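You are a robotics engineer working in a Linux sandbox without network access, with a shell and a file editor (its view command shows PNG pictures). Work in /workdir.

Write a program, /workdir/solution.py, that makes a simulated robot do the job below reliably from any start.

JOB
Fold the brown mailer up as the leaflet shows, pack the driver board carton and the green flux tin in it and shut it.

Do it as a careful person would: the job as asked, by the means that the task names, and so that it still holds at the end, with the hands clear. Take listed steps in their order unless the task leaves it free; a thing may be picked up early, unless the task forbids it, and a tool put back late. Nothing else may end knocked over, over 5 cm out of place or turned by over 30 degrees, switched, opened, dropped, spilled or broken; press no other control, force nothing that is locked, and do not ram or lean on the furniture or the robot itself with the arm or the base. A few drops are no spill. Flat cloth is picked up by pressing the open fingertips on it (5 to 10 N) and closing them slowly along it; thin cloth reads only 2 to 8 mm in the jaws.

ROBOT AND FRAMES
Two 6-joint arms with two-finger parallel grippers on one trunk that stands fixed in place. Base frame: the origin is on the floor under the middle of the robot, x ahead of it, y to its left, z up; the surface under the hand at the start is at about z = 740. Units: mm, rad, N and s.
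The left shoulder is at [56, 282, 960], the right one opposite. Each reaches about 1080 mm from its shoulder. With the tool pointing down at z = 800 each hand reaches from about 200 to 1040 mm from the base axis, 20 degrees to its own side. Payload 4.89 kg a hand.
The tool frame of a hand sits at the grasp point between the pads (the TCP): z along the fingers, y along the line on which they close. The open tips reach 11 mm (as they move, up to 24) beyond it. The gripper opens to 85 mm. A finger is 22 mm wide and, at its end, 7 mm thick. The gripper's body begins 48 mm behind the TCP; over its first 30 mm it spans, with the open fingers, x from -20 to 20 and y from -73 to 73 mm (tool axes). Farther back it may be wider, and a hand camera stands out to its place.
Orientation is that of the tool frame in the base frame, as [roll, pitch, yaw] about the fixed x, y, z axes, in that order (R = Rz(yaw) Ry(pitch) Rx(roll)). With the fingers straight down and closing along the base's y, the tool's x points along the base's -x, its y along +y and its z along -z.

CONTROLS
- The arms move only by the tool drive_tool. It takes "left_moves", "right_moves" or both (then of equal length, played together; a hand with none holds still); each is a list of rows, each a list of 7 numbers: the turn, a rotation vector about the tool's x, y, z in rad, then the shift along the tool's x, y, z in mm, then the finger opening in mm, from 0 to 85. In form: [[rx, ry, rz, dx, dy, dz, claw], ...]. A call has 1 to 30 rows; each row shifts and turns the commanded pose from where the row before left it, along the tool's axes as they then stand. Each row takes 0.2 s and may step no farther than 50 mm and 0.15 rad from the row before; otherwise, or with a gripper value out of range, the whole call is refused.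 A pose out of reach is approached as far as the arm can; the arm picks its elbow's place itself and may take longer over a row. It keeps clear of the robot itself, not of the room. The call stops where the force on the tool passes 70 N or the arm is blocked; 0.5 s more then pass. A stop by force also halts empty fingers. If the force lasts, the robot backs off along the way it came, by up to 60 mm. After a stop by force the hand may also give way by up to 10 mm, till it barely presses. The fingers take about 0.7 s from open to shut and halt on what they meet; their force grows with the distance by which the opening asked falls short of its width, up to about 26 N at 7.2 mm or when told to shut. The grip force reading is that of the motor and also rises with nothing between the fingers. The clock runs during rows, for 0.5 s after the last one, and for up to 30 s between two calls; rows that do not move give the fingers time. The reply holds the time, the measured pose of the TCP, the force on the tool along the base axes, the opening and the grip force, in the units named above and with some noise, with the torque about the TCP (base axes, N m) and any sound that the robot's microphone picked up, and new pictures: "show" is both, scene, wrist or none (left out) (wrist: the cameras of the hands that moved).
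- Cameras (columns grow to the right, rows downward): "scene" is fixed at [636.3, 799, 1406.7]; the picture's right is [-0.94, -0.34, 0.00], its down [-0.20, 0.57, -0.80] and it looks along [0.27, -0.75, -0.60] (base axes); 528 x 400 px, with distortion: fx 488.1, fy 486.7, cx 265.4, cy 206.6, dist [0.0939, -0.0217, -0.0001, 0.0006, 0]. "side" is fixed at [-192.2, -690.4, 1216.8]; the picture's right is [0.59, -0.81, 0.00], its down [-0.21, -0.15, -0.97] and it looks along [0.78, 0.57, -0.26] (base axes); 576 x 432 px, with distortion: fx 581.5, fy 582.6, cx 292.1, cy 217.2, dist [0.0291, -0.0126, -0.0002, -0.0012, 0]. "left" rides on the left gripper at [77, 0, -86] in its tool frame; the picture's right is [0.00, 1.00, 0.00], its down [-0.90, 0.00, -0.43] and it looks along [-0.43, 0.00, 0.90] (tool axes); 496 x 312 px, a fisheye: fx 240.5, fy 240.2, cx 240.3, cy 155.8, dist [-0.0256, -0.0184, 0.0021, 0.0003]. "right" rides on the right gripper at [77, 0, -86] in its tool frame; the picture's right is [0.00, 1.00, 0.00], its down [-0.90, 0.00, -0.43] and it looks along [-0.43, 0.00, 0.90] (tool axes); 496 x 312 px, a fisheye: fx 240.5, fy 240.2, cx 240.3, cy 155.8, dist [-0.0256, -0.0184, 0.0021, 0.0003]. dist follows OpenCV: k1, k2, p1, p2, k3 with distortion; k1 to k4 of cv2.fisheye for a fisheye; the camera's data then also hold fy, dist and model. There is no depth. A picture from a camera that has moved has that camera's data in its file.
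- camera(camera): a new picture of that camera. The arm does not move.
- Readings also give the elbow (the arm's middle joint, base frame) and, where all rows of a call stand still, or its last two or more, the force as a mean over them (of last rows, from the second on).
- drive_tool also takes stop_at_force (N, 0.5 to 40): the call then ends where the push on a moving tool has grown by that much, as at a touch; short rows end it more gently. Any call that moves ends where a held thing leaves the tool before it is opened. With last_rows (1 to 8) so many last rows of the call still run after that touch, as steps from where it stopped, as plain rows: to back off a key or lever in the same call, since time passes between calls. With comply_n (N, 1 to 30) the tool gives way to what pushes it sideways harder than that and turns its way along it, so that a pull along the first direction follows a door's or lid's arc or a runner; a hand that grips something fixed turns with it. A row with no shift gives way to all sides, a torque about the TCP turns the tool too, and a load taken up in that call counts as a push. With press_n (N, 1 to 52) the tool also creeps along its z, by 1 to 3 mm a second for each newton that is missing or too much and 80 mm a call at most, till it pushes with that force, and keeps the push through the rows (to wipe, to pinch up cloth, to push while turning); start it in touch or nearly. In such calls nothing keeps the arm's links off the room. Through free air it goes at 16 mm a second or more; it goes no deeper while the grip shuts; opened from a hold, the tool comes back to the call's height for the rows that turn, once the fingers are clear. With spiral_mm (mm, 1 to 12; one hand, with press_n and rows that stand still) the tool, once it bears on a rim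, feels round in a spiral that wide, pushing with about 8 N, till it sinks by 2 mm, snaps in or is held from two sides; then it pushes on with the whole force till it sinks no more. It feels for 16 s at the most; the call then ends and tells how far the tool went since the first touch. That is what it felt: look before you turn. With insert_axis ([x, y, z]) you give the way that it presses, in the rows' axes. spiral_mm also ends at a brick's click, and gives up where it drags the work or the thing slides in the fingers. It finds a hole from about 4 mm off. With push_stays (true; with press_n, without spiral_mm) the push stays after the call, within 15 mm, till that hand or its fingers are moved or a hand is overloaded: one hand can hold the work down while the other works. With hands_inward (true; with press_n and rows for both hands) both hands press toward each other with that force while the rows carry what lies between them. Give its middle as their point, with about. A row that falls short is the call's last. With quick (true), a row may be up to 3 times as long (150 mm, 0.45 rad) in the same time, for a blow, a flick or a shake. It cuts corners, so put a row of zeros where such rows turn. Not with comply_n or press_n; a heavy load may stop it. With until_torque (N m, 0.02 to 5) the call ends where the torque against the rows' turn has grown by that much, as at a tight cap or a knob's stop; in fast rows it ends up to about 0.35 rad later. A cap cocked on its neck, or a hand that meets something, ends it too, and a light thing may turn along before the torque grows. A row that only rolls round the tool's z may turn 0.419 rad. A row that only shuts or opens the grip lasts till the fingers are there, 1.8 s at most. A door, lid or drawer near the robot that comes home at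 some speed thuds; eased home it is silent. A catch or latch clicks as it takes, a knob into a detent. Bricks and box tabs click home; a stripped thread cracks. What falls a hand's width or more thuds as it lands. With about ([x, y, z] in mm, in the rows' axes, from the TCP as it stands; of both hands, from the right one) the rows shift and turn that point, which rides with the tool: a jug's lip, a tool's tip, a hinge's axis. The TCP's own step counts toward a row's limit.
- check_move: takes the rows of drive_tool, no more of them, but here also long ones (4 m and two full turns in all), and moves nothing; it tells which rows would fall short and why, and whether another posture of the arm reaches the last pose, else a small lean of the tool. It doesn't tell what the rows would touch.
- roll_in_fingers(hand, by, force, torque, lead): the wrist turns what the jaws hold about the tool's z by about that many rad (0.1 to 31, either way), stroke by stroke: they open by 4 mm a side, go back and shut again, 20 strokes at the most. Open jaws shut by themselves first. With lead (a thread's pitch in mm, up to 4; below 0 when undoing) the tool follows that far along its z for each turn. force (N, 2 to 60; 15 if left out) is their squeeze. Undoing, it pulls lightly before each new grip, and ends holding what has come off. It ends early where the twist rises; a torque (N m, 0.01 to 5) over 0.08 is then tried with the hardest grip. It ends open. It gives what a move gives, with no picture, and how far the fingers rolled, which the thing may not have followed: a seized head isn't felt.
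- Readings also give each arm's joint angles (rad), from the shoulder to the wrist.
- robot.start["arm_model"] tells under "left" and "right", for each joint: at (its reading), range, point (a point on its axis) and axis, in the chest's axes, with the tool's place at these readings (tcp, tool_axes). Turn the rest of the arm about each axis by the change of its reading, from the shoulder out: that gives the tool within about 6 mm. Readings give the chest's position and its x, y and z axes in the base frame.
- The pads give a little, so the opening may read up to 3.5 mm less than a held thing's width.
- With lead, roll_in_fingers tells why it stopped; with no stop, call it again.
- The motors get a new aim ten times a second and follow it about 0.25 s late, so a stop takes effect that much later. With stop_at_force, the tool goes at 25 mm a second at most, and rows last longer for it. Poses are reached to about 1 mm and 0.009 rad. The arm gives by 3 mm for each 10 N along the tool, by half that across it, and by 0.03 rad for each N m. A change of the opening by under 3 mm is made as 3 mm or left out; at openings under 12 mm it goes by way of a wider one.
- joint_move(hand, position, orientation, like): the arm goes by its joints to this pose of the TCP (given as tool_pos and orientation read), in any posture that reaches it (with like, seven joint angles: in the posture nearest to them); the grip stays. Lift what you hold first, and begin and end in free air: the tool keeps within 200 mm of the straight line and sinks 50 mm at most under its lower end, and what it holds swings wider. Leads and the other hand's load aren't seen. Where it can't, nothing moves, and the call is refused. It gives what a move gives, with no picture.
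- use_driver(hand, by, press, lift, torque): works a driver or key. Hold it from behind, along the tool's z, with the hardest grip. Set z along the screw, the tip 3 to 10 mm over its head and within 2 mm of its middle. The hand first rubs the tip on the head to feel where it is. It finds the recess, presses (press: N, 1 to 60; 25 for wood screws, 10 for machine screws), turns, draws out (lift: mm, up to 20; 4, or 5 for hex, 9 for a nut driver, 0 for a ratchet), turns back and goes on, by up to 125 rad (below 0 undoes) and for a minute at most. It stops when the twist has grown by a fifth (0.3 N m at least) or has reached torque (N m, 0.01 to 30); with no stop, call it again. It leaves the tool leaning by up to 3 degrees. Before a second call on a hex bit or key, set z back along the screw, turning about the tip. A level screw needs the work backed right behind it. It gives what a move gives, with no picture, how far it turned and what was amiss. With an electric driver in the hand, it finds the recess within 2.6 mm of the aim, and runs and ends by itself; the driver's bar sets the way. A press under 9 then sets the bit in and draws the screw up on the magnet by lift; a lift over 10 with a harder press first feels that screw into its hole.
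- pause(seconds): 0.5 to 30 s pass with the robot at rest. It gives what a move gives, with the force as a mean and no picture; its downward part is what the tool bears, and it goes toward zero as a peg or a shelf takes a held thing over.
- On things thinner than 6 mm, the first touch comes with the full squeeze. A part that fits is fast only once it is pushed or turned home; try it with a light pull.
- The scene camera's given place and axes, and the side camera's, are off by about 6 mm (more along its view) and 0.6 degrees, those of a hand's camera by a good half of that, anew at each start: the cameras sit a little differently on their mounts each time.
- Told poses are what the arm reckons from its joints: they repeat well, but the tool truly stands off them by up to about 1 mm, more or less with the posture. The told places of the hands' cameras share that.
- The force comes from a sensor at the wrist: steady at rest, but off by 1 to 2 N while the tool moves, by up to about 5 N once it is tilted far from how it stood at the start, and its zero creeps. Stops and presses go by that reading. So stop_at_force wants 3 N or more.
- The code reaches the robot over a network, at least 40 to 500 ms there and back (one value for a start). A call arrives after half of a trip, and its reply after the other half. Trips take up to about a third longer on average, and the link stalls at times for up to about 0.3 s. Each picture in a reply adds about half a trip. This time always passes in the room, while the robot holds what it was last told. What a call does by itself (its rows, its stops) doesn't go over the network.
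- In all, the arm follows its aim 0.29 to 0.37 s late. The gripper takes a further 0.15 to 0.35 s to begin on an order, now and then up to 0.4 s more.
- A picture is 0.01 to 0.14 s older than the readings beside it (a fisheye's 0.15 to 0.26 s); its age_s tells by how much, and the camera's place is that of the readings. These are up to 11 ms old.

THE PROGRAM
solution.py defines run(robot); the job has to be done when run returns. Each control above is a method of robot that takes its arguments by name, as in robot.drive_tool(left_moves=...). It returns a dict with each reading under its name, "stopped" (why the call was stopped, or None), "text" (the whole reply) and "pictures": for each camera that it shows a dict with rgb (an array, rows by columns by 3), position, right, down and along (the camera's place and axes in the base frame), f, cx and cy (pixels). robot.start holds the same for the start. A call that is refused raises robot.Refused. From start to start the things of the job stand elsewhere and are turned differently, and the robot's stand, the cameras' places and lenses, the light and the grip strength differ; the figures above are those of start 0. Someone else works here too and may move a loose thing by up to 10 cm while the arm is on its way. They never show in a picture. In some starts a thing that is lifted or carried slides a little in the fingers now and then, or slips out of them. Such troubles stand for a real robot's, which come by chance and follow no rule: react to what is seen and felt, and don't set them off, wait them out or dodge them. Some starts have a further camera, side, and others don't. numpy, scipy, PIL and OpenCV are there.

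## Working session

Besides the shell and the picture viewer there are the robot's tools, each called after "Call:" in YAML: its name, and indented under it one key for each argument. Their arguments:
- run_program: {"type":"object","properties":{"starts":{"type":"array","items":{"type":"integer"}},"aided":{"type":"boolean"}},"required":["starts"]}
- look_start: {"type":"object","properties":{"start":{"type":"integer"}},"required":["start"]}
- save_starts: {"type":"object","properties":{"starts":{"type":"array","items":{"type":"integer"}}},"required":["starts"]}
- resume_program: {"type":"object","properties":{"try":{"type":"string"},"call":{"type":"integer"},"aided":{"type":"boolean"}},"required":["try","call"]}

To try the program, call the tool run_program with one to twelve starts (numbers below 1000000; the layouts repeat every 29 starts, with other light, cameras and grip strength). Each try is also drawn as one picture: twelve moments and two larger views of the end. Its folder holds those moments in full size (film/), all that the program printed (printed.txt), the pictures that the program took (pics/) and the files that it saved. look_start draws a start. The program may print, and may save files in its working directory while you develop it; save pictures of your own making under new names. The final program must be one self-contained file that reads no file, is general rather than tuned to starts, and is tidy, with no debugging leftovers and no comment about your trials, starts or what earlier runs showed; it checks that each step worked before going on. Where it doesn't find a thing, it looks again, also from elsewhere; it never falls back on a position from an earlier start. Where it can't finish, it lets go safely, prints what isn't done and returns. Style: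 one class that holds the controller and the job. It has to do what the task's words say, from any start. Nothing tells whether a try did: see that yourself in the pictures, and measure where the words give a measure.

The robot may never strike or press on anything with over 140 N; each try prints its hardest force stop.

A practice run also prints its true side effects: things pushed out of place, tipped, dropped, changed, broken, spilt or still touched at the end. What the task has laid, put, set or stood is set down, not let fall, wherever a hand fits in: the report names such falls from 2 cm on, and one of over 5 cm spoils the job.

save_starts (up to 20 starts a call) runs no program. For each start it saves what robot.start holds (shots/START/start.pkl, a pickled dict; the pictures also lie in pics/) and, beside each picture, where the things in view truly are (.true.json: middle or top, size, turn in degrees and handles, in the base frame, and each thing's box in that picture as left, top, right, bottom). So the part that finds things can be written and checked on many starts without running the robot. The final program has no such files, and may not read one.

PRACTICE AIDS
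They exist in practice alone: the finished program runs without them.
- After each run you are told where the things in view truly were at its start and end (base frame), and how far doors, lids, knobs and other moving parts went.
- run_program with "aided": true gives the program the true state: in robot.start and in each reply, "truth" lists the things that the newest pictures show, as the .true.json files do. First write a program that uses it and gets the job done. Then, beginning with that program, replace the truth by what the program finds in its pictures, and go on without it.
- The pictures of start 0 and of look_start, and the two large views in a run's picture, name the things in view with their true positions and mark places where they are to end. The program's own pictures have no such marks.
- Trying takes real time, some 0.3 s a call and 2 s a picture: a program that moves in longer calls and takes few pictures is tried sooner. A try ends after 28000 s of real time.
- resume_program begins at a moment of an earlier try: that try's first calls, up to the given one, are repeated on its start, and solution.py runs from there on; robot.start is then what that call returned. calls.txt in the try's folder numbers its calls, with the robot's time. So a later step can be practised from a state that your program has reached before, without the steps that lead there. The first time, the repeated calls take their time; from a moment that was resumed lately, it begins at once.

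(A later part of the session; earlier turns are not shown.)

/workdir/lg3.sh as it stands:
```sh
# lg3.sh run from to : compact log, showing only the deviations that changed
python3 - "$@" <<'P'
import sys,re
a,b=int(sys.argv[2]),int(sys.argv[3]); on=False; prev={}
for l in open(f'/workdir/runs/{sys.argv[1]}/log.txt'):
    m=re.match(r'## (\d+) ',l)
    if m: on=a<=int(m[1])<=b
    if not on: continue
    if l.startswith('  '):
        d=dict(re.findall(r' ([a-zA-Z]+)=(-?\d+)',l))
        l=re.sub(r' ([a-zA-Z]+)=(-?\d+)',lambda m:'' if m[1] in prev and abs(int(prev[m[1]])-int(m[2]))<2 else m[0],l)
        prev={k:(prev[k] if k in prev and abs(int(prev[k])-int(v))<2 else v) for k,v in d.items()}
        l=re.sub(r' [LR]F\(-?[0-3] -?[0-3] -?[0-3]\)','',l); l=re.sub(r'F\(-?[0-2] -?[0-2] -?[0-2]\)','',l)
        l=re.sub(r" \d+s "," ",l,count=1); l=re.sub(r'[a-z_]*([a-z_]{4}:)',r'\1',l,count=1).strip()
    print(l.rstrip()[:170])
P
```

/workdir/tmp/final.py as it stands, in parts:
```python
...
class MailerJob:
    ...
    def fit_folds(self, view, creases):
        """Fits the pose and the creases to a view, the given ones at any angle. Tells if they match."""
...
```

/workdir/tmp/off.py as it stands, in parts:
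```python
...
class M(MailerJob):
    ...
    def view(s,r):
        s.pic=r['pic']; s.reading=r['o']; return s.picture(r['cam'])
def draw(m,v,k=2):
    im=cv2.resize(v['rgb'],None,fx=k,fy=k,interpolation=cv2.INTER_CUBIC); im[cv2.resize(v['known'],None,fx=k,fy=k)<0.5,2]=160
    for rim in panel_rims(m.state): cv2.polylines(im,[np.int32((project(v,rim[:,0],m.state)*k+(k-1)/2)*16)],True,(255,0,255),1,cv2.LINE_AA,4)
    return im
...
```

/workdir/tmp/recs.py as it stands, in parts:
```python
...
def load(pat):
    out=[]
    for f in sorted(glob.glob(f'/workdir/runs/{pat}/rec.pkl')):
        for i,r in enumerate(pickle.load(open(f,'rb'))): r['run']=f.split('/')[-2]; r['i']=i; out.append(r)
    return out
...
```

```bash
cd /workdir; ./lg3.sh 048_start12 16 16 | head -60
```

```text
## 16 shut_lid call 239 564s
240 _lid:1145 R(99 0 62)g0 box(1 1 1)-0.2 lW=94 lwt=89 liw=90
241 _lid:1147 R(97 0 57)g0F(1 -3 21) box(1 1 1)-0.2
242 _lid:1150 L(2 59 198)g30 RF(1 -4 24) box(1 1 1)-0.2
243 _lid:1152 L(2 43 164)g36F(0 -0 5) RF(2 -3 24) box(1 1 1)-0.2 l=4 fp=98
245 _lid:1154 L(1 -28 81)g49F(0 -5 14) RF(2 -1 23) box(1 2 1)-0.2 l=64 fp=102
246 _lid:1156 L(1 -42 83)g64F(-3 9 47) RF(2 -1 24) box(-0 -1 1)1.8 fw=84 fp=97
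# FAILED Failed('a pose is out of reach')
247 draw:324 L(2 -59 138)g50 RF(3 -1 24) box(-2 -18 1)10.8 l=40 fp=60
248 draw:326 L(-190 -71 179)g0 RF(3 -2 24) box(-2 -18 1)10.8 l=36
249 draw:324 R(123 0 120)g0 box(-2 -18 1)10.8
250 draw:326 R(190 -70 181)g0 box(-2 -18 1)10.8
251 look:557 L(-1 -28 334)g85 box(-2 -18 1)10.8
# look True 0.92 {'bw': 90, 'fw': 89, 'l': 37, 'fp': 78, 'lfe': 89, 'lbe': 89, 'liw': 87, 'lW': 98, 'rfe': 89, 'rbe': 89, 'riw': 87, 'rW': 98} E=78 box(1 0 1)-0.5 fp=60 l
253 empt:1181 L(-190 -70 179)g0 box(1 0 1)-0.5
254 _lid:1145 R(99 -0 62)g0 box(1 0 1)-0.5
255 _lid:1147 R(99 0 57)g0F(1 -3 20) box(1 0 1)-0.5
256 _lid:1150 L(-0 -19 157)g37 RF(2 -3 25) box(1 0 1)-0.5
257 _lid:1152 L(-0 -9 123)g40F(-1 -3 3) RF(2 -2 24) box(1 1 1)-0.5 fp=105
258 _lid:1154 L(-0 -25 72)g48F(-0 -3 2) RF(2 -1 24) box(1 1 1)-0.5 l=70
259 _lid:1156 L(0 -49 53)g50F(1 1 3) RF(2 -1 24) box(1 1 1)-0.5 l=91 fp=89
260 _lid:1158 L(0 -66 111)g50 RF(2 -0 24) box(1 1 1)-0.5
261 draw:324 R(124 -0 122)g0 box(1 1 1)-0.5
262 draw:326 R(190 -69 181)g0 box(1 1 1)-0.5
263 _lid:1160 L(-189 -71 180)g0 box(1 1 1)-0.5
264 look:557 L(-212 -15 93)g85 box(1 1 1)-0.5
# look True 0.95 {'l': 90, 'fp': 90} E=79 box(3 1 1)-0.6 lW=94 lwt=88 liw=91
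266 _lid:1162 L(-190 -70 180)g0 box(3 1 1)-0.6
## end 653s {'lfe': 90, 'liw': 91, 'lwt': 88, 'low': 90, 'fw': 89, 'lbe': 90, 'riw': 88, 'rwt': 92, 'rfe': 90, 'bw': 91, 'row': 90, 'rbe': 90, 'rW': 98, 'l': 91, 'lW': 94
```

```bash
cd /workdir; ./lg3.sh 048_start23 16 16 | head -80
```

```text
## 16 shut_lid call 203 523s
204 _lid:1145 R(98 -1 62)g0 box(1 2 1)0.2 lwt=90
205 _lid:1147 R(97 -1 59)g0F(-1 -6 22) box(1 2 1)0.2
206 _lid:1150 L(1 59 196)g30 RF(-0 -6 26) box(1 2 1)0.2
207 _lid:1152 L(1 43 161)g36F(0 -0 5) RF(-1 -5 25) box(1 2 1)0.2 l=5 fp=103
209 _lid:1154 L(-1 -28 82)g49F(-0 -5 18) RF(-1 -2 24) box(1 3 1)0.2 fw=91 l=64 fp=99
210 _lid:1156 L(-1 -49 58)g51F(-0 5 11) RF(-0 -2 24) box(1 3 1)0.2 l=86 fp=47
211 _lid:1158 L(-1 -68 111)g50 RF(-0 -3 24) box(1 3 1)0.2 l=58
212 draw:324 R(124 -1 124)g0 box(1 3 1)0.2 fp=49
213 draw:326 R(189 -70 180)g0 box(1 3 1)0.2
214 _lid:1160 L(-190 -71 180)g0 box(1 3 1)0.2
215 look:557 L(-213 -15 94)g85 box(1 3 1)0.2
# look True 0.68 {'l': 49, 'fp': 54} E=103 box(1 1 1)-0.0 l=58 fp=49 lwt=89
# FAILED Failed('the lid has sprung back to 49 degrees')
217 draw:324 L(-272 -20 133)g85 box(1 1 1)-0.0
218 draw:326 L(-191 -71 181)g0 box(1 1 1)-0.0
219 draw:324 R(219 -86 255)g0 box(1 1 1)-0.0
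220 draw:326 R(189 -69 180)g0 box(1 1 1)-0.0
221 look:557 L(1 -32 334)g85 box(1 1 1)-0.0
# look True 0.82 {'bw': 90, 'fw': 87, 'l': 51, 'fp': 60, 'lfe': 89, 'lbe': 89, 'liw': 87, 'lW': 96, 'rfe': 89, 'rbe': 89, 'riw': 87, 'rW': 98} E=101 box(1 3 1)0.2 fw=91 f
223 empt:1181 L(-191 -71 181)g0 box(1 3 1)0.2 fw=91
224 _lid:1145 R(98 1 62)g0 box(1 3 1)0.2
225 _lid:1147 R(98 1 58)g0F(-0 -5 22) box(1 3 1)0.2
226 _lid:1150 L(-1 -44 132)g44 RF(0 -5 26) box(1 4 1)0.2
227 _lid:1152 L(-1 -22 102)g44F(0 -3 1) RF(-0 -4 25) box(-0 4 1)0.2 fp=98
228 _lid:1154 L(-3 -28 75)g48F(-3 -8 7) RF(-0 0 24) box(-0 7 1)-0.8 l=72 fp=90
229 _lid:1156 L(-2 -49 58)g51F(-0 4 12) RF(-0 -0 24) box(-0 7 1)-0.8 l=87 fp=45
230 _lid:1158 L(-1 -68 111)g50 RF(0 -0 24) box(-0 7 1)-0.8 l=57 fp=48
231 draw:324 R(123 0 123)g0 box(-0 7 1)-0.8 fp=51
232 draw:326 R(190 -69 180)g0 box(-0 7 1)-0.8 liw=90
233 _lid:1160 L(-191 -71 180)g0 box(-0 7 1)-0.8
234 look:557 L(-214 -16 95)g85 box(-0 7 1)-0.8
# look True 0.83 {'l': 53, 'fp': 48} E=106 box(0 1 1)0.1 l=57 fp=51 lwt=89 liw=90
# FAILED Failed('the lid has sprung back to 53 degrees')
236 draw:324 L(-271 -30 133)g85 box(0 1 1)0.1
237 draw:326 L(-191 -72 181)g0 box(0 1 1)0.1
238 draw:324 R(222 -83 256)g0 box(0 1 1)0.1
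239 draw:326 R(190 -69 180)g0 box(0 1 1)0.1
240 look:557 L(1 -33 334)g85 box(0 1 1)0.1
# look True 0.84 {'bw': 90, 'fw': 87, 'l': 54, 'fp': 60, 'lfe': 89, 'lbe': 89, 'liw': 87, 'lW': 96, 'rfe': 89, 'rbe': 89, 'riw': 87, 'rW': 98} E=106 box(0 2 1)0.5 fw=91 f
242 empt:1181 L(-191 -72 180)g0 box(0 2 1)0.5 fw=91
243 _lid:1145 R(99 1 62)g0 box(0 2 1)0.5
244 _lid:1147 R(98 1 58)g0F(-1 -6 22) box(0 2 1)0.5
245 _lid:1150 L(-1 -48 127)g45 RF(-0 -5 26) box(0 3 1)0.5
246 _lid:1152 L(-1 -25 98)g44F(-0 -3 1) RF(0 -3 25) box(0 3 1)0.5 fp=98
247 _lid:1154 L(-1 -29 82)g53F(-2 -7 18) RF(0 -2 24) box(0 3 1)0.5 l=67 fp=95
248 _lid:1156 L(-2 -50 58)g51F(-0 3 12) RF(1 -3 25) box(0 3 1)0.5 l=86 fp=46 lwt=88
249 _lid:1158 L(-1 -69 111)g50 RF(1 -3 25) box(0 3 1)0.5 l=58 fp=48
250 draw:324 R(124 0 123)g0 box(-0 4 1)0.5 fp=50
251 draw:326 R(189 -69 180)g0 box(-0 4 1)0.5
252 _lid:1160 L(-191 -72 181)g0 box(-0 4 1)0.5
253 look:557 L(-214 -17 94)g85 box(-0 4 1)0.5
# look True 0.82 {'l': 53, 'fp': 48} E=108 box(0 1 1)0.1 l=58 lwt=88 liw=91
# FAILED Failed('the lid has sprung back to 53 degrees')
255 draw:324 L(-272 -22 133)g85 box(0 1 1)0.1
256 draw:326 L(-191 -73 181)g0 box(0 1 1)0.1
257 draw:324 R(219 -87 256)g0 box(0 1 1)0.1
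258 draw:326 R(189 -70 180)g0 box(0 1 1)0.1
259 look:557 L(1 -33 334)g85 box(0 1 1)0.1
# look True 0.87 {'bw': 90, 'fw': 87, 'l': 54, 'fp': 54, 'lfe': 89, 'lbe': 89, 'liw': 87, 'lW': 96, 'rfe': 89, 'rbe': 89, 'riw': 87, 'rW': 98} E=107 box(0 2 1)0.6 fw=91 f
261 empt:1181 L(-191 -72 181)g0 box(0 2 1)0.6 fw=91 fp=50
262 _lid:1145 R(99 1 62)g0 box(0 2 1)0.6
263 _lid:1147 R(98 1 58)g0F(0 -6 21) box(0 2 1)0.6
264 _lid:1150 L(-2 -47 126)g45 RF(0 -4 24) box(0 2 1)0.6
266 _lid:1152 L(-1 -22 98)g44F(-3 -3 0) RF(-0 -3 24) box(0 3 2)0.6 fp=102
266 _lid:1152 L(-1 -22 98)g44F(-3 -3 0) RF(-0 -3 24) box(0 3 2)0.6
267 _lid:1154 L(-0 -26 73)g49 RF(0 -4 26) box(0 3 1)0.6 l=71
268 _lid:1156 L(-0 -49 52)g50 RF(1 -4 25) box(0 3 1)0.6 l=91 fp=88
269 _lid:1158 L(-0 -66 112)g50 RF(1 -3 25) box(0 3 1)0.6
270 draw:324 R(124 1 123)g0 box(0 3 1)0.6
271 draw:326 R(189 -70 180)g0 box(0 3 1)0.6
272 _lid:1160 L(-189 -71 180)g0 box(0 3 1)0.6
273 look:557 L(-212 -15 94)g85 box(0 3 1)0.6
# look True 0.94 {'l': 90, 'fp': 90} E=110 box(0 1 1)0.3 lwt=88 liw=91
275 _lid:1162 L(-190 -71 180)g0 box(0 1 1)0.3
## end 746s {'lfe': 90, 'rfe': 90, 'fw': 89, 'lwt': 88, 'low': 90, 'liw': 91, 'riw': 88, 'rwt': 91, 'row': 90, 'lbe': 90, 'bw': 91, 'lW': 94, 'rbe': 90, 'l': 91, 'rW': 97
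```

```bash
cd /workdir; ./lg3.sh 048_start17 0 0 | head -32; grep -n "" runs/048_start17/calls.txt | sed -n 9,14p | cut -c1-260; ./lg3.sh 048_start16 0 0 | head -50
```

```text
## 0 clear_the_way call 0 0s
1 rvey:568 L(666 205 339)g85 R(665 -120 338)g85 box(825 279 1)-49.0
4 rvey:568 L(698 205 370)g85 R(697 -120 370)g85 box(825 279 1)-49.0
# item carton (array([757.,  58.]), np.int64(318)) ('true', [757.0, 52.0, 748.0], -42.0, 0, 'inbox', array([ 124.6, -202.4,    8. ]))
# item ux tin (array([ 810., -137.]), 0) ('true', [808.0, -137.0, 748.0], -97.0, 0, 'inbox', array([ 299.2, -290.9,    8. ]))
# fit 4 share 0.93 at [826.7 281.3 -49.6] box(1 -3 1)0.6
# edge True 638.8
7 look:557 R(141 -246 260)g85 box(1 -3 1)0.6
# item carton (array([760.,  53.]), np.int64(318)) ('true', [757.0, 52.0, 748.0], -42.0, 0, 'inbox', array([ 129.5, -201.7,    8. ]))
# grip right 498 22.0
9 pick:714 R(130 -209 156)g85 box(1 -3 1)0.6
# FAILED Failed('a pose is out of reach')
10 draw:326 L(-190 -70 180)g0F(1 -3 -1) box(1 -3 1)0.6
11 draw:324 R(113 -216 238)g85 box(1 -3 1)0.6
12 draw:326 R(176 -95 187)g0 box(1 -3 1)0.6
13 rvey:568 L(-46 -172 339)g85 R(204 -383 339)g85 box(1 -3 1)0.6
16 rvey:568 L(-26 -149 371)g85 R(221 -358 370)g85 box(1 -3 1)0.6
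# item carton (array([757.,  58.]), np.int64(318)) ('true', [757.0, 52.0, 748.0], -42.0, 0, 'inbox', array([ 127.6, -201.8,    8. ]))
# item ux tin (array([ 810., -137.]), 0) ('true', [808.0, -137.0, 748.0], -97.0, 0, 'inbox', array([ 304.6, -285.5,    8. ]))
# fit 4 share 0.94 at [826.4 280.8 -49.6] box(0 -2 1)0.6
# edge True 638.7
19 look:557 R(139 -244 259)g85 box(0 -2 1)0.6
# item carton (array([760.,  53.]), np.int64(318)) ('true', [757.0, 52.0, 748.0], -42.0, 0, 'inbox', array([ 129.2, -201.1,    8. ]))
# grip right 498 22.0
21 pick:714 R(128 -209 157)g85 box(0 -2 1)0.6
# FAILED Failed('a pose is out of reach')
22 draw:326 L(-189 -71 181)g0F(2 -3 -1) box(0 -2 1)0.6
23 draw:324 R(112 -215 239)g85 box(0 -2 1)0.6
24 draw:326 R(176 -95 188)g0 box(0 -2 1)0.6
25 rvey:568 L(-46 -172 339)g85 R(201 -382 338)g85 box(0 -2 1)0.6
28 rvey:568 L(-26 -147 370)g85 R(221 -358 370)g85 box(0 -2 1)0.6
# item carton (array([757.,  58.]), np.int64(318)) ('true', [757.0, 52.0, 748.0], -42.0, 0, 'inbox', array([ 127.6, -201.9,    8. ]))
9:9 16.8 s drive_tool
10:10 19.2 s drive_tool
11:11 20.5 s drive_tool
12:12 23.6 s drive_tool
13:13 27.5 s drive_tool
14:14 27.6 s camera
## 0 clear_the_way call 0 0s
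1 rvey:568 L(665 205 339)g85 R(666 -120 339)g85 box(738 250 1)-104.0
4 rvey:568 L(698 205 370)g85 R(697 -120 370)g85 box(738 250 1)-104.0
# item carton (array([658., -46.]), np.int64(276)) ('true', [661.0, -45.0, 748.0], -84.0, 0, 'inbox', array([302.4,  -1.9,   8. ]))
# item ux tin (array([806.,  16.]), 0) ('true', [810.0, 16.0, 748.0], -68.0, 0, 'inbox', array([207.2, 127.9,   8. ]))
# fit 4 share 0.95 at [ 735.6  249.4 -103.8] box(-1 2 1)-0.2
# edge True 582.0
7 look:557 R(348 -21 260)g85 box(-1 2 1)-0.2
# item carton (array([658., -50.]), np.int64(276)) ('true', [661.0, -45.0, 748.0], -84.0, 0, 'inbox', array([303.7,  -2. ,   8. ]))
# grip right 276 22.0
9 pick:714 R(313 -3 127)g85 box(-1 2 1)-0.2
# item carton (array([663., -48.]), np.int64(276)) ('true', [661.0, -45.0, 748.0], -84.0, 0, 'inbox', array([303.7,  -2. ,   8. ]))
11 pick:720 R(310 2 44)g85 box(-1 2 1)-0.2
12 pick:721 R(310 2 17)g85 box(-1 2 1)-0.2
13 pick:723 R(306 1 8)g48 box(-1 2 1)-0.2
14 pick:726 R(306 0 83)g48 box(-1 2 1)-0.2
15 park:771 R(314 187 29)g48 box(-1 2 1)-0.2
16 down:736 R(314 188 8)g48F(0 1 4) box(-1 2 1)-0.2
17 down:737 R(315 187 10)g61 box(-1 2 1)-0.2
18 park:775 R(315 187 137)g61 box(-1 2 1)-0.2
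19 rvey:568 L(60 -57 339)g85 R(376 22 339)g85 box(-1 2 1)-0.2
22 rvey:568 L(52 -26 370)g85 R(368 52 371)g85 box(-1 2 1)-0.2
# item carton (array([ 843., -105.]), np.int64(202)) ('true', [845.0, -99.0, 748.0], -158.0, 0, 'inbox', array([310.9, 188.8,   8. ]))
# item ux tin (array([806.,  16.]), 0) ('true', [810.0, 16.0, 748.0], -68.0, 0, 'inbox', array([207.6, 127.3,   8. ]))
# fit 4 share 0.94 at [ 735.4  249.3 -103.8] box(-1 2 1)-0.2
# edge True 581.9
25 look:557 R(252 109 260)g85 box(-1 2 1)-0.2
# item ux tin (array([807.,  11.]), 0) ('true', [810.0, 16.0, 748.0], -68.0, 0, 'inbox', array([208.7, 128.2,   8. ]))
# grip right 210 22.0
27 pick:714 R(217 124 127)g85 box(-1 2 1)-0.2
# item ux tin (array([808.,  11.]), 0) ('true', [810.0, 16.0, 748.0], -68.0, 0, 'inbox', array([208.7, 128.2,   8. ]))
29 pick:720 R(216 125 43)g85 box(-1 2 1)-0.2
30 pick:721 R(216 125 17)g85 box(-1 2 1)-0.2
31 pick:723 R(214 128 8)g51 box(-1 2 1)-0.2
32 pick:726 R(214 127 83)g51 box(-1 2 1)-0.2
34 park:771 R(276 127 27)g0 box(-1 2 1)-0.2
34 park:771 R(276 127 27)g0 box(-1 2 1)-0.2
# FAILED Failed('the green flux tin is not in the fingers')
35 draw:326 L(-189 -71 180)g0 box(-1 2 1)-0.2
36 draw:324 R(291 110 106)g0 box(-1 2 1)-0.2
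37 draw:326 R(189 -70 179)g0 box(-1 2 1)-0.2
38 rvey:568 L(60 -56 339)g85 R(375 20 338)g85 box(-1 2 1)-0.2
41 rvey:568 L(52 -26 370)g85 R(367 51 369)g85 box(-1 2 1)-0.2
# item carton (array([ 843., -105.]), np.int64(202)) ('true', [845.0, -99.0, 748.0], -158.0, 0, 'inbox', array([310.9, 188.8,   8. ]))
# item ux tin (array([812.,  -8.]), 0) ('true', [815.0, -3.0, 748.0], -77.0, 0, 'inbox', array([224.8, 136.7,   8. ]))
# fit 4 share 0.95 at [ 735.6  249.1 -103.8] box(-1 2 1)-0.2
# edge True 581.8
44 look:557 R(274 119 259)g85 box(-1 2 1)-0.2
# item ux tin (array([811.,  -7.]), 0) ('true', [815.0, -3.0, 748.0], -77.0, 0, 'inbox', array([225.9, 137.2,   8. ]))
# grip right 240 22.0
```

```bash
cd /workdir; ./lg3.sh 048_start16 14 15 | head -50; cat dev/dry2.py | head -80
```

```text
## 14 pack_carton call 216 520s
217 look:557 L(-1 -31 335)g85 box(-1 1 1)0.0 lW=94 lwt=90
# look True 0.92 {} E=99 box(2 2 1)0.0 lW=94 lwt=90
219 ents:790 L(-190 -71 181)g0 box(2 2 1)0.0
# item carton None ('true', [846.0, -101.0, 748.0], -155.0, 0, 'inbox', array([288.8, 162.9,   8. ]))
# item ux tin None ('true', [797.0, -47.0, 748.0], -110.0, 0, 'inbox', array([234.8, 113.9,   8. ]))
220 look:557 R(332 136 260)g85 box(2 2 1)0.0
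# item carton (array([ 846., -102.]), np.int64(204)) ('true', [846.0, -101.0, 748.0], -155.0, 0, 'inbox', array([288.8, 162.9,   8. ]))
# grip right 204 22.0
222 look:557 R(327 138 259)g85 box(2 2 1)0.0
# item carton (array([ 846., -102.]), np.int64(204)) ('true', [846.0, -101.0, 748.0], -155.0, 0, 'inbox', array([288.8, 162.9,   8. ]))
# grip right 204 22.0
224 pick:714 R(291 160 126)g85 box(2 2 1)0.0
# item carton (array([ 846., -101.]), np.int64(204)) ('true', [846.0, -101.0, 748.0], -155.0, 0, 'inbox', array([288.8, 162.9,   8. ]))
226 pick:720 R(291 160 43)g85 box(2 2 1)0.0
227 pick:721 R(291 159 20)g85 box(2 2 1)0.0  STOP row 6 (right hand): the force on the tool changed by as much as was asked; the commanded pose now l
# FAILED Failed('something is in the way of the driver board carton')
228 draw:324 L(-221 -83 257)g0 box(2 2 1)0.0
229 draw:326 L(-190 -71 180)g0 box(2 2 1)0.0
230 draw:324 R(301 139 100)g85 box(2 2 1)0.0
231 draw:326 R(190 -71 179)g0 box(2 2 1)0.0
232 look:557 L(-0 -32 335)g85 box(2 2 1)0.0
# look True 0.93 {'bw': 90, 'fw': 88, 'l': -3, 'fp': 55, 'lfe': 89, 'lbe': 89, 'liw': 87, 'lW': 97, 'rfe': 89, 'rbe': 89, 'riw': 87, 'rW': 98} E=100 box(2 1 1)0.0 lwt=90
234 empt:1181 L(-191 -71 181)g0 box(2 1 1)0.0
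235 look:557 L(0 -32 335)g85 box(2 1 1)0.0
# look True 0.92 {} E=99 box(2 2 1)0.1 lwt=90
237 ents:790 L(-191 -71 181)g0 box(2 2 1)0.1
# item carton None ('true', [846.0, -101.0, 748.0], -155.0, 0, 'inbox', array([288.2, 163.4,   8. ]))
# item ux tin None ('true', [796.0, -46.0, 748.0], -110.0, 0, 'inbox', array([233.3, 113.3,   8. ]))
238 look:557 R(325 136 260)g85 box(2 2 1)0.1
# item carton (array([ 846., -101.]), np.int64(204)) ('true', [846.0, -101.0, 748.0], -155.0, 0, 'inbox', array([288.2, 163.4,   8. ]))
# grip right 204 22.0
240 look:557 R(325 136 260)g85 box(2 2 1)0.1
# item carton (array([ 846., -101.]), np.int64(204)) ('true', [846.0, -101.0, 748.0], -155.0, 0, 'inbox', array([288.2, 163.4,   8. ]))
# grip right 204 22.0
242 pick:714 R(290 159 126)g85 box(2 2 1)0.1
# item carton (array([ 846., -101.]), np.int64(204)) ('true', [846.0, -101.0, 748.0], -155.0, 0, 'inbox', array([288.2, 163.4,   8. ]))
244 pick:720 R(290 159 43)g85 box(2 2 1)0.1
245 pick:721 R(290 159 20)g86F(1 -1 5) box(2 2 1)0.1
246 pick:723 R(289 163 7)g48 box(2 2 1)0.1
247 pick:726 R(288 163 82)g48 box(2 2 1)0.1
248 pack:817 R(-35 -10 82)g48 box(2 2 1)0.1
249 pack:819 R(-35 -1 39)g48 box(2 2 1)0.1
250 down:736 R(-34 -1 20)g48 box(2 2 1)0.1  STOP row 7 (right hand): the force on the tool changed by as much as was asked; the commanded pose now l
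251 down:737 R(-34 -2 22)g61 box(2 2 1)0.1
252 pack:823 R(190 -69 181)g0 box(2 2 1)0.1
253 look:557 L(-0 -33 335)g85 box(2 2 1)0.1
# look True 0.91 {} E=99 box(2 1 1)0.1 lwt=90
255 ents:790 L(-191 -71 181)g0 box(2 1 1)0.1
# item carton (array([681.6, 224.7]), np.int64(180)) ('true', [682.0, 225.0, 751.0], 180.0, 0, 'inbox', array([-37.3,  -1.7,  11. ]))
"""dry run of src pieces: IK + clearance along all rows; perception faked"""
import sys,json,numpy as np
sys.path.insert(0,'/workdir/dev')
import geo
from kin import ARM,st
from scipy.spatial.transform import Rotation as Rot
exec(compile(open('/workdir/tmp/final.py').read(),'final','exec'))
T=json.load(open('/workdir/tmp/truth.json')); N=sys.argv[1]; GEO=sys.argv[2:] ; t=T[N]
EDGE={824:590,710:590,771:640,785:640,805:590,707:590,730:590,797:590,770:590,754:640,851:590,724:640,777:640,758:640,718:590,746:590,738:590,825:640,783:640,810:640,691:590,887:590,756:640,794:590,788:640,731:590}
SH={'front wall':'fw','back wall':'bw','lid':'l','flap':'tf'}
for h in SIDE: SH.update({f'{h} {a}':h[0]+b for a,b in(('front ear','fe'),('back ear','be'),('wing','lW'),('outer wall','ow'),('wall top','wt'),('inner wall','iw'))})
class Fake:
    class Refused(Exception): pass
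    def __init__(s):
        s.q={h:ARM[h].at.copy() for h in ARM}; s.P={h:ARM[h].fk(s.q[h])[:2] for h in ARM}; s.g={h:85. for h in ARM}; s.t=0; s.n=0; s.job=None; s.w={}; s.start=dict(s.o(),arm_model=st['arm_model']); s.start['chest position']=[0,0,960]
    def o(s):
        o=dict(stopped=None,text='',clock=s.t,heard='click')
        for h in ARM: o[h+'_tool_pos']=s.P[h][0]; o[h+'_orientation']=Rot.from_matrix(s.P[h][1]).as_euler('xyz'); o[h+'_finger_gap']=max(s.g[h],s.w.get(h,0)); o[h+'_ft_force']=[0,0,0]
        return o
    def drive_tool(s,**kw):
        s.n+=1; j=s.job; f=sys._getframe(1); w=[]
        while f:
            if f.f_code.co_name not in('move','drive','press'): w.append(f'{f.f_code.co_name}:{f.f_lineno}')
            f=f.f_back
        for h in ARM:
            bad=None; sing=9; rows=kw.get(h+'_moves') or []; worst=(99,); hg=999
            for i,r in enumerate(rows):
                assert np.linalg.norm(r[:3])<=0.1501 and np.linalg.norm(r[3:6])<=50 and 0<=r[6]<=85,(r,w)
                p,R=s.P[h]; s.P[h]=(p+R@r[3:6],R@Rot.from_rotvec(r[:3]).as_matrix())
                if r[6]==0 and s.g[h]>0: s.w[h]={'steady':10,'pick':48}.get(w[0].split(':')[0],0)
                if r[6]>0: s.w[h]=0
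                s.g[h]=r[6]
                s.q[h],e=ARM[h].ik(*s.P[h],s.q[h]); sing=min(sing,abs(np.sin(s.q[h][4])),abs(np.sin(s.q[h][2])))
                wr=s.P[h][0]-242*s.P[h][1][:,2]
                if np.hypot(*wr[:2])<275 and not bad: bad=('trunk',wr.round())
                if e>2 and not bad: bad=(i,round(e),s.q[h].round(2),s.P[h][0].round())
                if GEO and (GEO==['all'] or any(g in x for x in w for g in GEO)):
                    loc=lambda k:((s.P[k][0]-j.point(0,0,0))@j.box_axes(),j.box_axes().T@s.P[k][1],max(s.g[k],s.w.get(k,0)))
                    m=geo.margin(loc(h),[{SH[k]:j.state[k] for k in SH}],E=j.state['x']-(j.edge or 0),sub=5)
                    if m[0]<worst[0]: worst=(float(m[0]),m[1],f'{i+1}/{len(rows)}')
                    if len(kw.get(OTHER[h]+'_moves') or [])==0: hg=min(hg,geo.handgap(loc(h),loc(OTHER[h])))
            if bad or sing<0.3 or abs(s.q[h][5])>2.9 and rows:
                s.bad=getattr(s,'bad',0)+1
                if s.bad<3: print('call',s.n,h,'BAD' if bad else 'sing',bad and bad[:2] or round(sing,2),s.q[h].round(1),w[0])
            if worst[0]<10 or hg<30: print('   ',w[0],h[0],worst,hg if hg<30 else '')
        s.t+=0.2*len(kw.get('left_moves') or kw.get('right_moves'))+0.7
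        return s.o()
class Dry(MailerJob):
    def picture(s,h): return {}
    def search_mailer(s,views,middle,*a):
        if s.edge is None: m=t['brown mailer']; s.state.update(x=m['centre'][0],y=m['centre'][1],yaw=m['yaw'])
    def stroke(s,st):
        super().stroke(st); turn=wrap(-90-s.state['yaw']); hub=s.point(0,20,0)[:2]; d=s.blank_goal(turn)-hub
        if len(st)==2: s.state['yaw']+=np.clip(turn,-65,65)
        hub=hub+d*min(1,130/np.linalg.norm(d+1e-9)); m=hub-20*rot(Z,s.state['yaw'])[:2,1]; s.state.update(x=m[0],y=m[1])
    def fit_mailer(s,*a): return 1
    def fit_folds(s,v,c):
        return True
    def contents(s):
        s.inspect('above'); s.move(LEFT,s.resting(LEFT)); s.nc=getattr(s,'nc',0)+1; return [{},{CARTON:-36},{CARTON:-36},{CARTON:-36,TIN:36}][s.nc-1]
    def find_edge(s,v): s.edge=EDGE.get(round(t['brown mailer']['centre'][0]),640)-6; return True
    def find_item(s,n,*a): return s.items.get(n) or (vec(*t[n]['centre'][:2]),t[n]['yaw'])
    def clearance(s,*a): return lambda p:np.full(len(p),200.)
    def choose_grip(s,n,*a):
        r=super().choose_grip(n,*a); s.ch=getattr(s,'ch',[])+[(n[-3:],r[0][0],r[2])]; return r
    def fold_side_wall(s,h):
        import os
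        if os.environ.get('SPRUNG'): s.state[h+' inner wall']=53
        super().fold_side_wall(h)
    def clear_hands(s): print('FAILED',sys.exc_info()[1]); raise SystemExit
r=Fake(); r.job=j=Dry(r)
if len(sys.argv)>1 and 0: pass
j.run(); print(N,'dry',r.n,'calls',round(r.t),'s',j.ch)
```

```bash
cd /workdir; ./lg3.sh 048_start16 0 0 | tail -n +51 | head -40; cat dev/kin.py | head -50; python3 - <<'P'
import json
T=json.load(open('tmp/truth.json'))
for k in list(T)[:29]:
    t=T[k]; print(k,*[ (n[-6:],[round(x) for x in t[n]['centre'][:2]],round(t[n]['yaw'])) for n in ('brown mailer','driver board carton','green flux tin')])
P
```

```text
46 pick:714 R(234 133 126)g85 box(-1 2 1)-0.2
# item ux tin (array([814.,  -9.]), 0) ('true', [815.0, -3.0, 748.0], -77.0, 0, 'inbox', array([225.9, 137.2,   8. ]))
48 pick:720 R(236 137 42)g85 box(-1 2 1)-0.2
49 pick:721 R(236 137 16)g85 box(-1 2 1)-0.2
50 pick:723 R(232 138 7)g51 box(-1 2 1)-0.2
51 pick:726 R(232 138 82)g51 box(-1 2 1)-0.2
52 park:771 R(277 126 29)g51 box(-1 2 1)-0.2
53 down:736 R(277 126 7)g51 box(-1 2 1)-0.2
54 down:737 R(277 125 7)g64 box(-1 2 1)-0.2
55 park:775 R(278 125 137)g64 box(-1 2 1)-0.2
56 rvey:568 L(60 -57 340)g85 R(375 20 338)g85 box(-1 2 1)-0.2
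59 rvey:568 L(53 -26 371)g85 R(368 50 370)g85 box(-1 2 1)-0.2
# item carton (array([ 844., -107.]), np.int64(204)) ('true', [846.0, -101.0, 748.0], -155.0, 0, 'inbox', array([312.7, 190.1,   8. ]))
# item ux tin (array([794., -52.]), 0) ('true', [797.0, -47.0, 748.0], -110.0, 0, 'inbox', array([271.9, 129.6,   8. ]))
# fit 4 share 0.94 at [ 735.4  249.4 -103.8] box(-1 2 1)-0.2
# edge True 581.9
import numpy as np,pickle
from scipy.spatial.transform import Rotation as Rot
class Arm:
    def __init__(s,m):
        k=[0,1,3,4,5,6]
        s.at=np.array(m['at'])[k]; s.rng=np.array(m['range'])[k]; s.pt=np.array(m['point'])[k]+[0,0,960]; s.ax=np.array(m['axis'])[k]
        s.ax/=np.linalg.norm(s.ax,axis=1)[:,None]
        s.tcp=np.array(m['tcp'])+[0,0,960]; s.R=Rot.from_matrix(np.array(m['tool_axes']).T).as_matrix()
    def fk(s,q):
        R=np.eye(3); t=np.zeros(3); P=[];A=[]
        for i in range(6):
            P.append(R@s.pt[i]+t); A.append(R@s.ax[i])
            Q=Rot.from_rotvec(s.ax[i]*(q[i]-s.at[i])).as_matrix()
            t=R@(s.pt[i]-Q@s.pt[i])+t; R=R@Q
        return R@s.tcp+t,R@s.R,np.array(P),np.array(A)
    def ik(s,p,R,q=None,n=60):
        q=(s.at if q is None else q).copy()
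        for _ in range(n):
            t,Q,P,A=s.fk(q); e=np.r_[p-t,200*Rot.from_matrix(R@Q.T).as_rotvec()]
            if np.linalg.norm(e)<0.05: break
            J=np.c_[np.cross(A,t-P),200*A].T
            d=J.T@np.linalg.solve(J@J.T+100*np.eye(6),e); q=q+d*min(1,0.3/np.abs(d).max())
            q=np.clip(q,s.rng[:,0],s.rng[:,1])
        return q,np.linalg.norm(e)
st=pickle.load(open('/workdir/shots/0/start.pkl','rb'))
ARM={h:Arm(st['arm_model'][h]) for h in('left','right')}
0 ('mailer', [824, 223], 135) ('carton', [660, -75], 8) ('ux tin', [816, -208], -89)
1 ('mailer', [710, 229], -106) ('carton', [798, -104], 108) ('ux tin', [921, 0], 95)
2 ('mailer', [771, 81], -117) ('carton', [798, -213], 175) ('ux tin', [919, -271], -114)
3 ('mailer', [785, 204], -89) ('carton', [734, -98], -85) ('ux tin', [921, -22], -5)
4 ('mailer', [805, 206], -146) ('carton', [703, -70], 106) ('ux tin', [880, -169], 62)
5 ('mailer', [707, 183], -65) ('carton', [731, -139], 86) ('ux tin', [947, -32], 142)
6 ('mailer', [730, 256], -108) ('carton', [731, -113], 2) ('ux tin', [879, -75], 126)
7 ('mailer', [797, 158], -55) ('carton', [670, -90], -116) ('ux tin', [819, -199], -2)
8 ('mailer', [770, 260], -118) ('carton', [930, -110], -118) ('ux tin', [720, -13], -56)
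9 ('mailer', [754, 293], -96) ('carton', [935, 95], 23) ('ux tin', [1008, -11], 32)
10 ('mailer', [851, 157], 74) ('carton', [685, -52], 135) ('ux tin', [949, -81], -13)
11 ('mailer', [724, 96], -82) ('carton', [709, -199], 130) ('ux tin', [955, -103], 124)
12 ('mailer', [777, 140], -97) ('carton', [794, -138], -176) ('ux tin', [654, -84], 106)
13 ('mailer', [758, 60], -76) ('carton', [760, -244], -66) ('ux tin', [908, -137], 143)
14 ('mailer', [718, 197], -62) ('carton', [714, -55], 136) ('ux tin', [998, -37], 173)
15 ('mailer', [746, 235], -114) ('carton', [638, -20], 72) ('ux tin', [747, -55], 61)
16 ('mailer', [738, 250], -104) ('carton', [661, -45], -84) ('ux tin', [810, 16], -68)
17 ('mailer', [825, 279], -49) ('carton', [757, 52], -42) ('ux tin', [808, -137], -97)
18 ('mailer', [797, 234], -165) ('carton', [799, -185], -116) ('ux tin', [899, -158], 159)
19 ('mailer', [783, 170], -156) ('carton', [713, -127], 137) ('ux tin', [641, -27], -12)
20 ('mailer', [810, 173], -14) ('carton', [762, -85], 136) ('ux tin', [905, -69], -160)
21 ('mailer', [691, 151], -71) ('carton', [838, -108], 178) ('ux tin', [907, 15], -138)
22 ('mailer', [887, 91], 92) ('carton', [703, -114], 145) ('ux tin', [824, -215], 50)
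23 ('mailer', [756, 135], -72) ('carton', [724, -169], 91) ('ux tin', [974, -172], -19)
24 ('mailer', [794, 308], -180) ('carton', [660, 24], 26) ('ux tin', [767, -57], -32)
25 ('mailer', [754, 256], -106) ('carton', [650, -42], -7) ('ux tin', [859, 34], -99)
26 ('mailer', [788, 125], -64) ('carton', [713, -118], -162) ('ux tin', [852, -165], 92)
27 ('mailer', [738, 189], -105) ('carton', [728, -94], 177) ('ux tin', [829, -141], -51)
28 ('mailer', [731, 262], 62) ('carton', [952, -17], -98) ('ux tin', [628, -53], 155)
```

```bash
cd /workdir; ls runs/048_start16 runs/048_start16/film | head -30; python3 - <<'P'
import json
T=json.load(open('tmp/truth.json'))
for k in ('16','17','15','24'):
    print(k,[(n,[round(x) for x in t['centre'][:2]],t.get('size')) for n,t in T[k].items() if 'mailer' not in n])
P
```

```text
runs/048_start16:
calls.txt
film
film.png
log.txt
pics
printed.txt
rec.pkl
snap0.pkl
snap1.pkl
snap10.pkl
snap11.pkl
snap12.pkl
snap13.pkl
snap14.pkl
snap15.pkl
snap16.pkl
snap2.pkl
snap3.pkl
snap4.pkl
snap5.pkl
snap6.pkl
snap7.pkl
snap8.pkl
snap9.pkl
solution.py

runs/048_start16/film:
00_0s.png
01_25s.png
16 [('driver board carton', [661, -45], [78.0, 48.0, 17.0]), ('green flux tin', [810, 16], [51.0, 51.0, 17.0]), ('duster', [699, -226], None)]
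17 [('driver board carton', [757, 52], [78.0, 48.0, 17.0]), ('green flux tin', [808, -137], [51.0, 51.0, 17.0]), ('duster', [749, -276], None), ('green wax stick', [940, -240], [27.0, 27.0, 70.0])]
15 [('driver board carton', [638, -20], [78.0, 48.0, 17.0]), ('green flux tin', [747, -55], [51.0, 51.0, 17.0]), ('duster', [699, -276], None), ('green wax stick', [890, -240], [27.0, 27.0, 70.0]), ('dusting brush', [950, -200], [19.0, 18.0, 72.0]), ('blue polishing block', [890, -310], [22.0, 40.0, 52.0])]
24 [('driver board carton', [660, 24], [78.0, 48.0, 17.0]), ('green flux tin', [767, -57], [51.0, 51.0, 17.0]), ('duster', [699, -276], None)]
```

View /workdir/runs/048_start16/film.png

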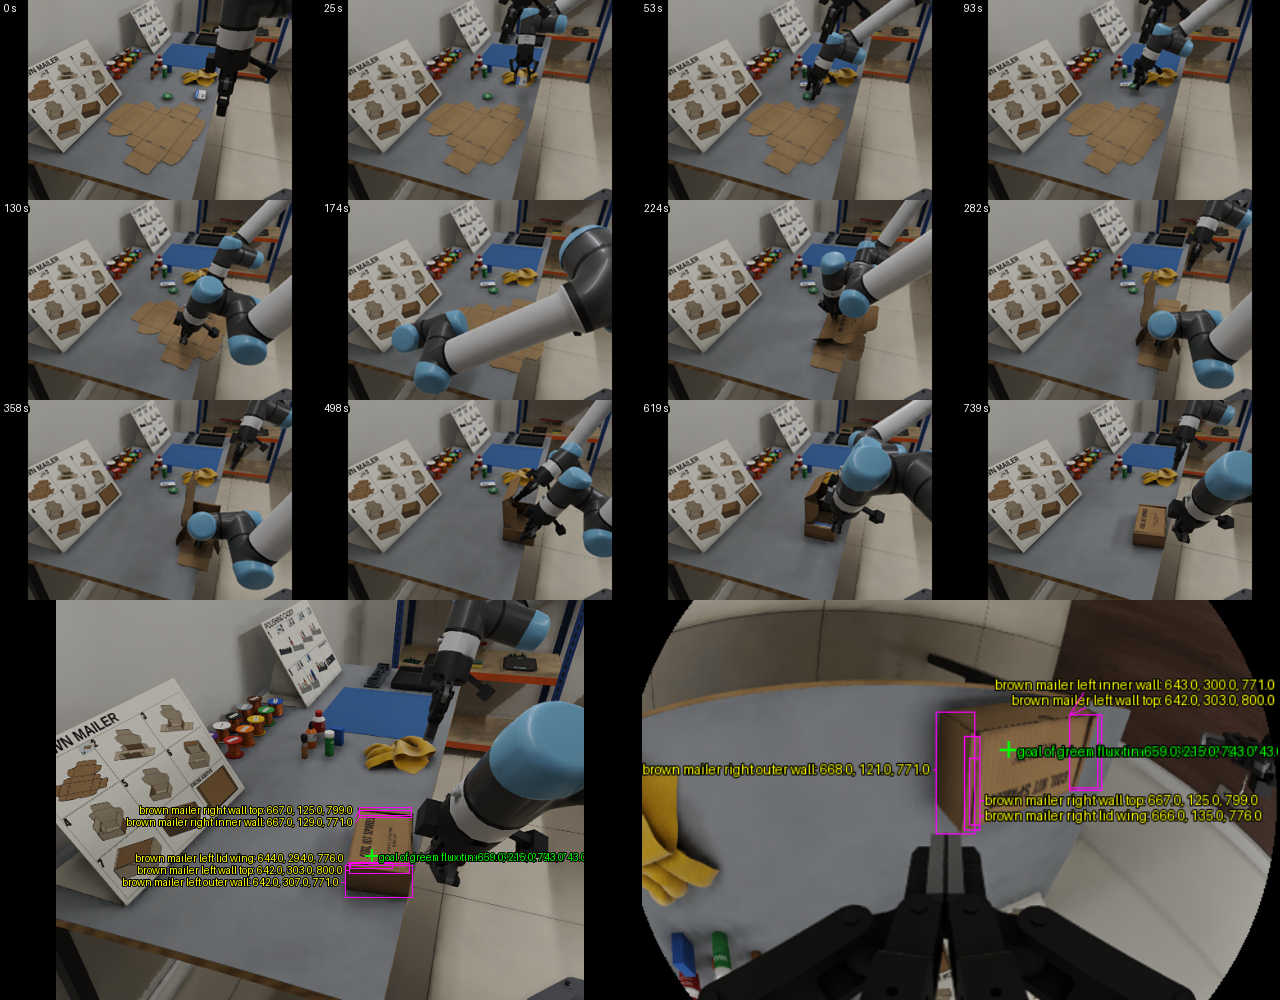

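```bash
cd /workdir; grep -E "^# (look|fit|edge)|^## " runs/048_start14/log.txt | cut -c1-200 | head -40; cat tmp/off.py; cat tmp/i9.py; cat tmp/rep.py
```

```text
## 0 clear_the_way call 0 0s
# fit 4 share 0.89 at [713.3 196.5 -62.5] box(2 4 1)0.5 
# edge True 582.7
# fit 4 share 0.91 at [713.2 196.8 -62.4] box(2 4 1)0.4 
# edge True 582.6
## 1 place_blank call 24 38s
# fit 1 share 0.90 at [716.2 197.3 -62.3] box(1 1 1)0.3 
# fit 1 share 0.87 at [713.2 210.9 -91.2] box(-0 2 2)0.2 
# fit 1 share 0.91 at [631.5 193.5 -89.8] box(1 2 2)-0.2 
# fit 5 share 0.93 at [631.9 193.1 -89.9] box(0 1 2)-0.1 
# edge True 584.6
## 2 raise_back_wall call 50 104s
# look True 0.90 {'bw': 72} E=44 box(-1 3 1)0.2 
## 3 crease_back_wall call 64 145s
# look True 0.87 {'bw': 87} E=42 box(-1 3 2)0.5 
## 4 fold_front_wall call 74 174s
# look True 0.77 {'fw': 88} E=45 box(-1 2 1)0.2 rW=0
## 5 pull_to_edge call 83 202s
# look True 0.82 {} E=23 box(-1 2 1)0.4 rW=0
# look True 0.81 {} E=22 box(-1 3 1)0.3 rW=0
# look True 0.83 {} E=22 box(-1 4 1)0.5 rW=0
# look True 0.79 {'bw': 82, 'fw': 88, 'l': 2, 'fp': 0, 'lfe': -18, 'lbe': -17, 'liw': -5, 'lW': 0, 'rfe': -18, 'rbe': -18, 'riw': -6, 'rW': -5} E=23 box(-1 3 1)0.5 liw=-0 rW=0 riw=1
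# look True 0.79 {} E=22 box(-1 2 1)0.3 rW=0 riw=1
# look True 0.81 {} E=21 box(-1 3 1)0.5 rW=0 riw=1
# look True 0.82 {} E=22 box(-1 4 1)0.2 rbe=-16 rW=0
# look True 0.83 {'bw': 81, 'fw': 88, 'l': -1, 'fp': 6, 'lfe': -18, 'lbe': -17, 'liw': -6, 'lW': 2, 'rfe': -17, 'rbe': -19, 'riw': -1, 'rW': -5} E=22 box(-1 3 1)0.2 fp=1 liw=-0 rW=0
# look True 0.78 {} E=21 box(-0 3 1)0.3 liw=-0 rbe=-16 rW=0
# look True 0.79 {} E=21 box(-1 3 1)0.1 rbe=-16 rW=0
# look True 0.81 {} E=21 box(-0 3 1)0.5 rbe=-16 rW=0
# look True 0.81 {'bw': 81, 'fw': 88, 'l': -3, 'fp': 6, 'lfe': -18, 'lbe': -18, 'liw': -6, 'lW': 2, 'rfe': -17, 'rbe': -19, 'riw': 0, 'rW': -4} E=21 box(-0 3 1)0.4 l=0 fp=1 liw=-0 rbe=-16 rW=0
# look True 0.79 {} E=21 box(-1 3 1)0.2 l=0 liw=-0 rbe=-16 rW=0
# look True 0.81 {} E=20 box(-1 3 1)0.3 l=0 rbe=-16 rW=0
# look True 0.84 {} E=20 box(0 4 1)0.3 l=0 rbe=-16 rW=0
## end 439s {'liw': 0, 'lfe': -19, 'lwt': 0, 'low': 0, 'lbe': -16, 'fw': 87, 'rfe': -19, 'bw': 78, 'lW': 0, 'row': 0, 'rwt': -1, 'rbe': -16, 'riw': 1, 'rW': 0, 'l': 0, 'fp': 1, 'x': 608, 'y': -90}
import sys,json,pickle,time; sys.path.insert(0,'/workdir/tmp')
from recs import *
exec(''.join(open(f).read() for f in sorted(glob.glob('/workdir/src/[a-e]_*.py')))); np.set_printoptions(precision=1,suppress=True,linewidth=200)
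class M(MailerJob):
    def __init__(s,r):
        s.state=dict(r['state']); s.table_tint=dict(r['tint']); s.robot=s; s.edge=r['edge']; s.items={}
    def camera(s,camera): return dict(pictures={camera:s.pic})
    def view(s,r):
        s.pic=r['pic']; s.reading=r['o']; return s.picture(r['cam'])
def draw(m,v,k=2):
    im=cv2.resize(v['rgb'],None,fx=k,fy=k,interpolation=cv2.INTER_CUBIC); im[cv2.resize(v['known'],None,fx=k,fy=k)<0.5,2]=160
    for rim in panel_rims(m.state): cv2.polylines(im,[np.int32((project(v,rim[:,0],m.state)*k+(k-1)/2)*16)],True,(255,0,255),1,cv2.LINE_AA,4)
    return im
def crop(m,v,p,r=40,k=3,maps=False):
    c=project(v,vec(*p),m.state); f=lambda a:cv2.resize(cv2.getRectSubPix(a,(2*r,2*r),(float(c[0]),float(c[1]))),None,fx=k,fy=k,interpolation=cv2.INTER_CUBIC)
    return f(np.uint8(255*np.dstack([v['white'],v['green']*.7+v['known']*.3,v['blue']])) if maps else v['rgb'])
from off import *
import collections
CR={'raise_back_wall':['back wall'],'crease_back_wall':['back wall'],'fold_front_wall':['front wall'],'fold_ears_right':['right front ear','right back ear'],'fold_ears_left':['left front ear','left back ear'],'fold_flap':['flap'],'fold_wing_left':['left wing'],'fold_wing_right':['right wing'],'shut_lid':['lid']}
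S=collections.defaultdict(list)
class M2(M):
    def fit_mailer(s,*a): s.sh=super().fit_mailer(*a); return s.sh
for pat in sys.argv[1:]:
  for r in load(pat):
    if 'inspect' not in r['by'] or r['by'][3]=='attempt': continue
    m=M2(r); v=m.view(r); t=r['true']; c=CR.get(r['tag'],[]); m.fit_folds(v,c); s=m.state
    S[r['tag']].append([s['x']-t['x'],s['y']-t['y'],wrap(s['yaw']-t['yaw']),m.sh*100,s[c[0]]-t[c[0]] if c else 0])
for k,a in S.items(): a=np.array(a); print(k.ljust(22),len(a),a.mean(0),a.min(0),a.max(0))
A,B,C,D,J=['/workdir/src/'+f for f in('a_head.py','b_move.py','c_see.py','d_look.py','e_job.py')]
def rep(f,a,b):
    s=open(f).read(); assert s.count(a)==1,(f,a,s.count(a)); open(f,'w').write(s.replace(a,b))
def cut(f,a,b,new):
    """replace from the start of a up to the start of b"""
    s=open(f).read(); assert s.count(a)==1,(f,a,s.count(a)); i=s.index(a); j=s.index(b,i+1) if b else len(s); open(f,'w').write(s[:i]+new+s[j:])
```

```bash
cd /workdir/tmp; cat recs.py; cat > j1.py <<'P'
from off import *
R=[r for r in load('048_start14') if r['tag']=='pull_to_edge']
r=R[2]; m=M(r); v=m.view(r); t=r['true']; m.fit_folds(v,[]); print({k:round(m.state[k]-t[k],1) for k in ('x','y','yaw','back wall','front wall','lid')},[round(m.state['left',i],2) for i in range(6)])
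a=draw(m,v,3)
m.state.update(t); b=draw(m,v,3)
cv2.imwrite('m.png',np.vstack([a[150:700,300:1200],b[150:700,300:1200]])[...,::-1])
P
python3 j1.py
```

```text
import pickle,glob,numpy as np,cv2
def load(pat):
    out=[]
    for f in sorted(glob.glob(f'/workdir/runs/{pat}/rec.pkl')):
        for i,r in enumerate(pickle.load(open(f,'rb'))): r['run']=f.split('/')[-2]; r['i']=i; out.append(r)
    return out
def sheet(ims,cols,path='/workdir/tmp/m.png',k=1):
    ims=[cv2.resize(i,None,fx=k,fy=k,interpolation=cv2.INTER_AREA if k<1 else cv2.INTER_CUBIC) for i in ims]
    ims+=[ims[0]*0]*(-len(ims)%cols); cv2.imwrite(path,np.vstack([np.hstack(ims[i:i+cols]) for i in range(0,len(ims),cols)])[...,::-1])
{'x': np.float64(-3.6), 'y': np.float64(-0.8), 'yaw': np.float64(-0.5), 'back wall': np.float64(-0.7), 'front wall': np.float64(1.2), 'lid': np.float64(1.1)} [np.float64(-0.12), np.float64(-0.56), np.float64(-3.97), np.float64(-0.27), np.float64(-0.08), np.float64(0.06)]
```

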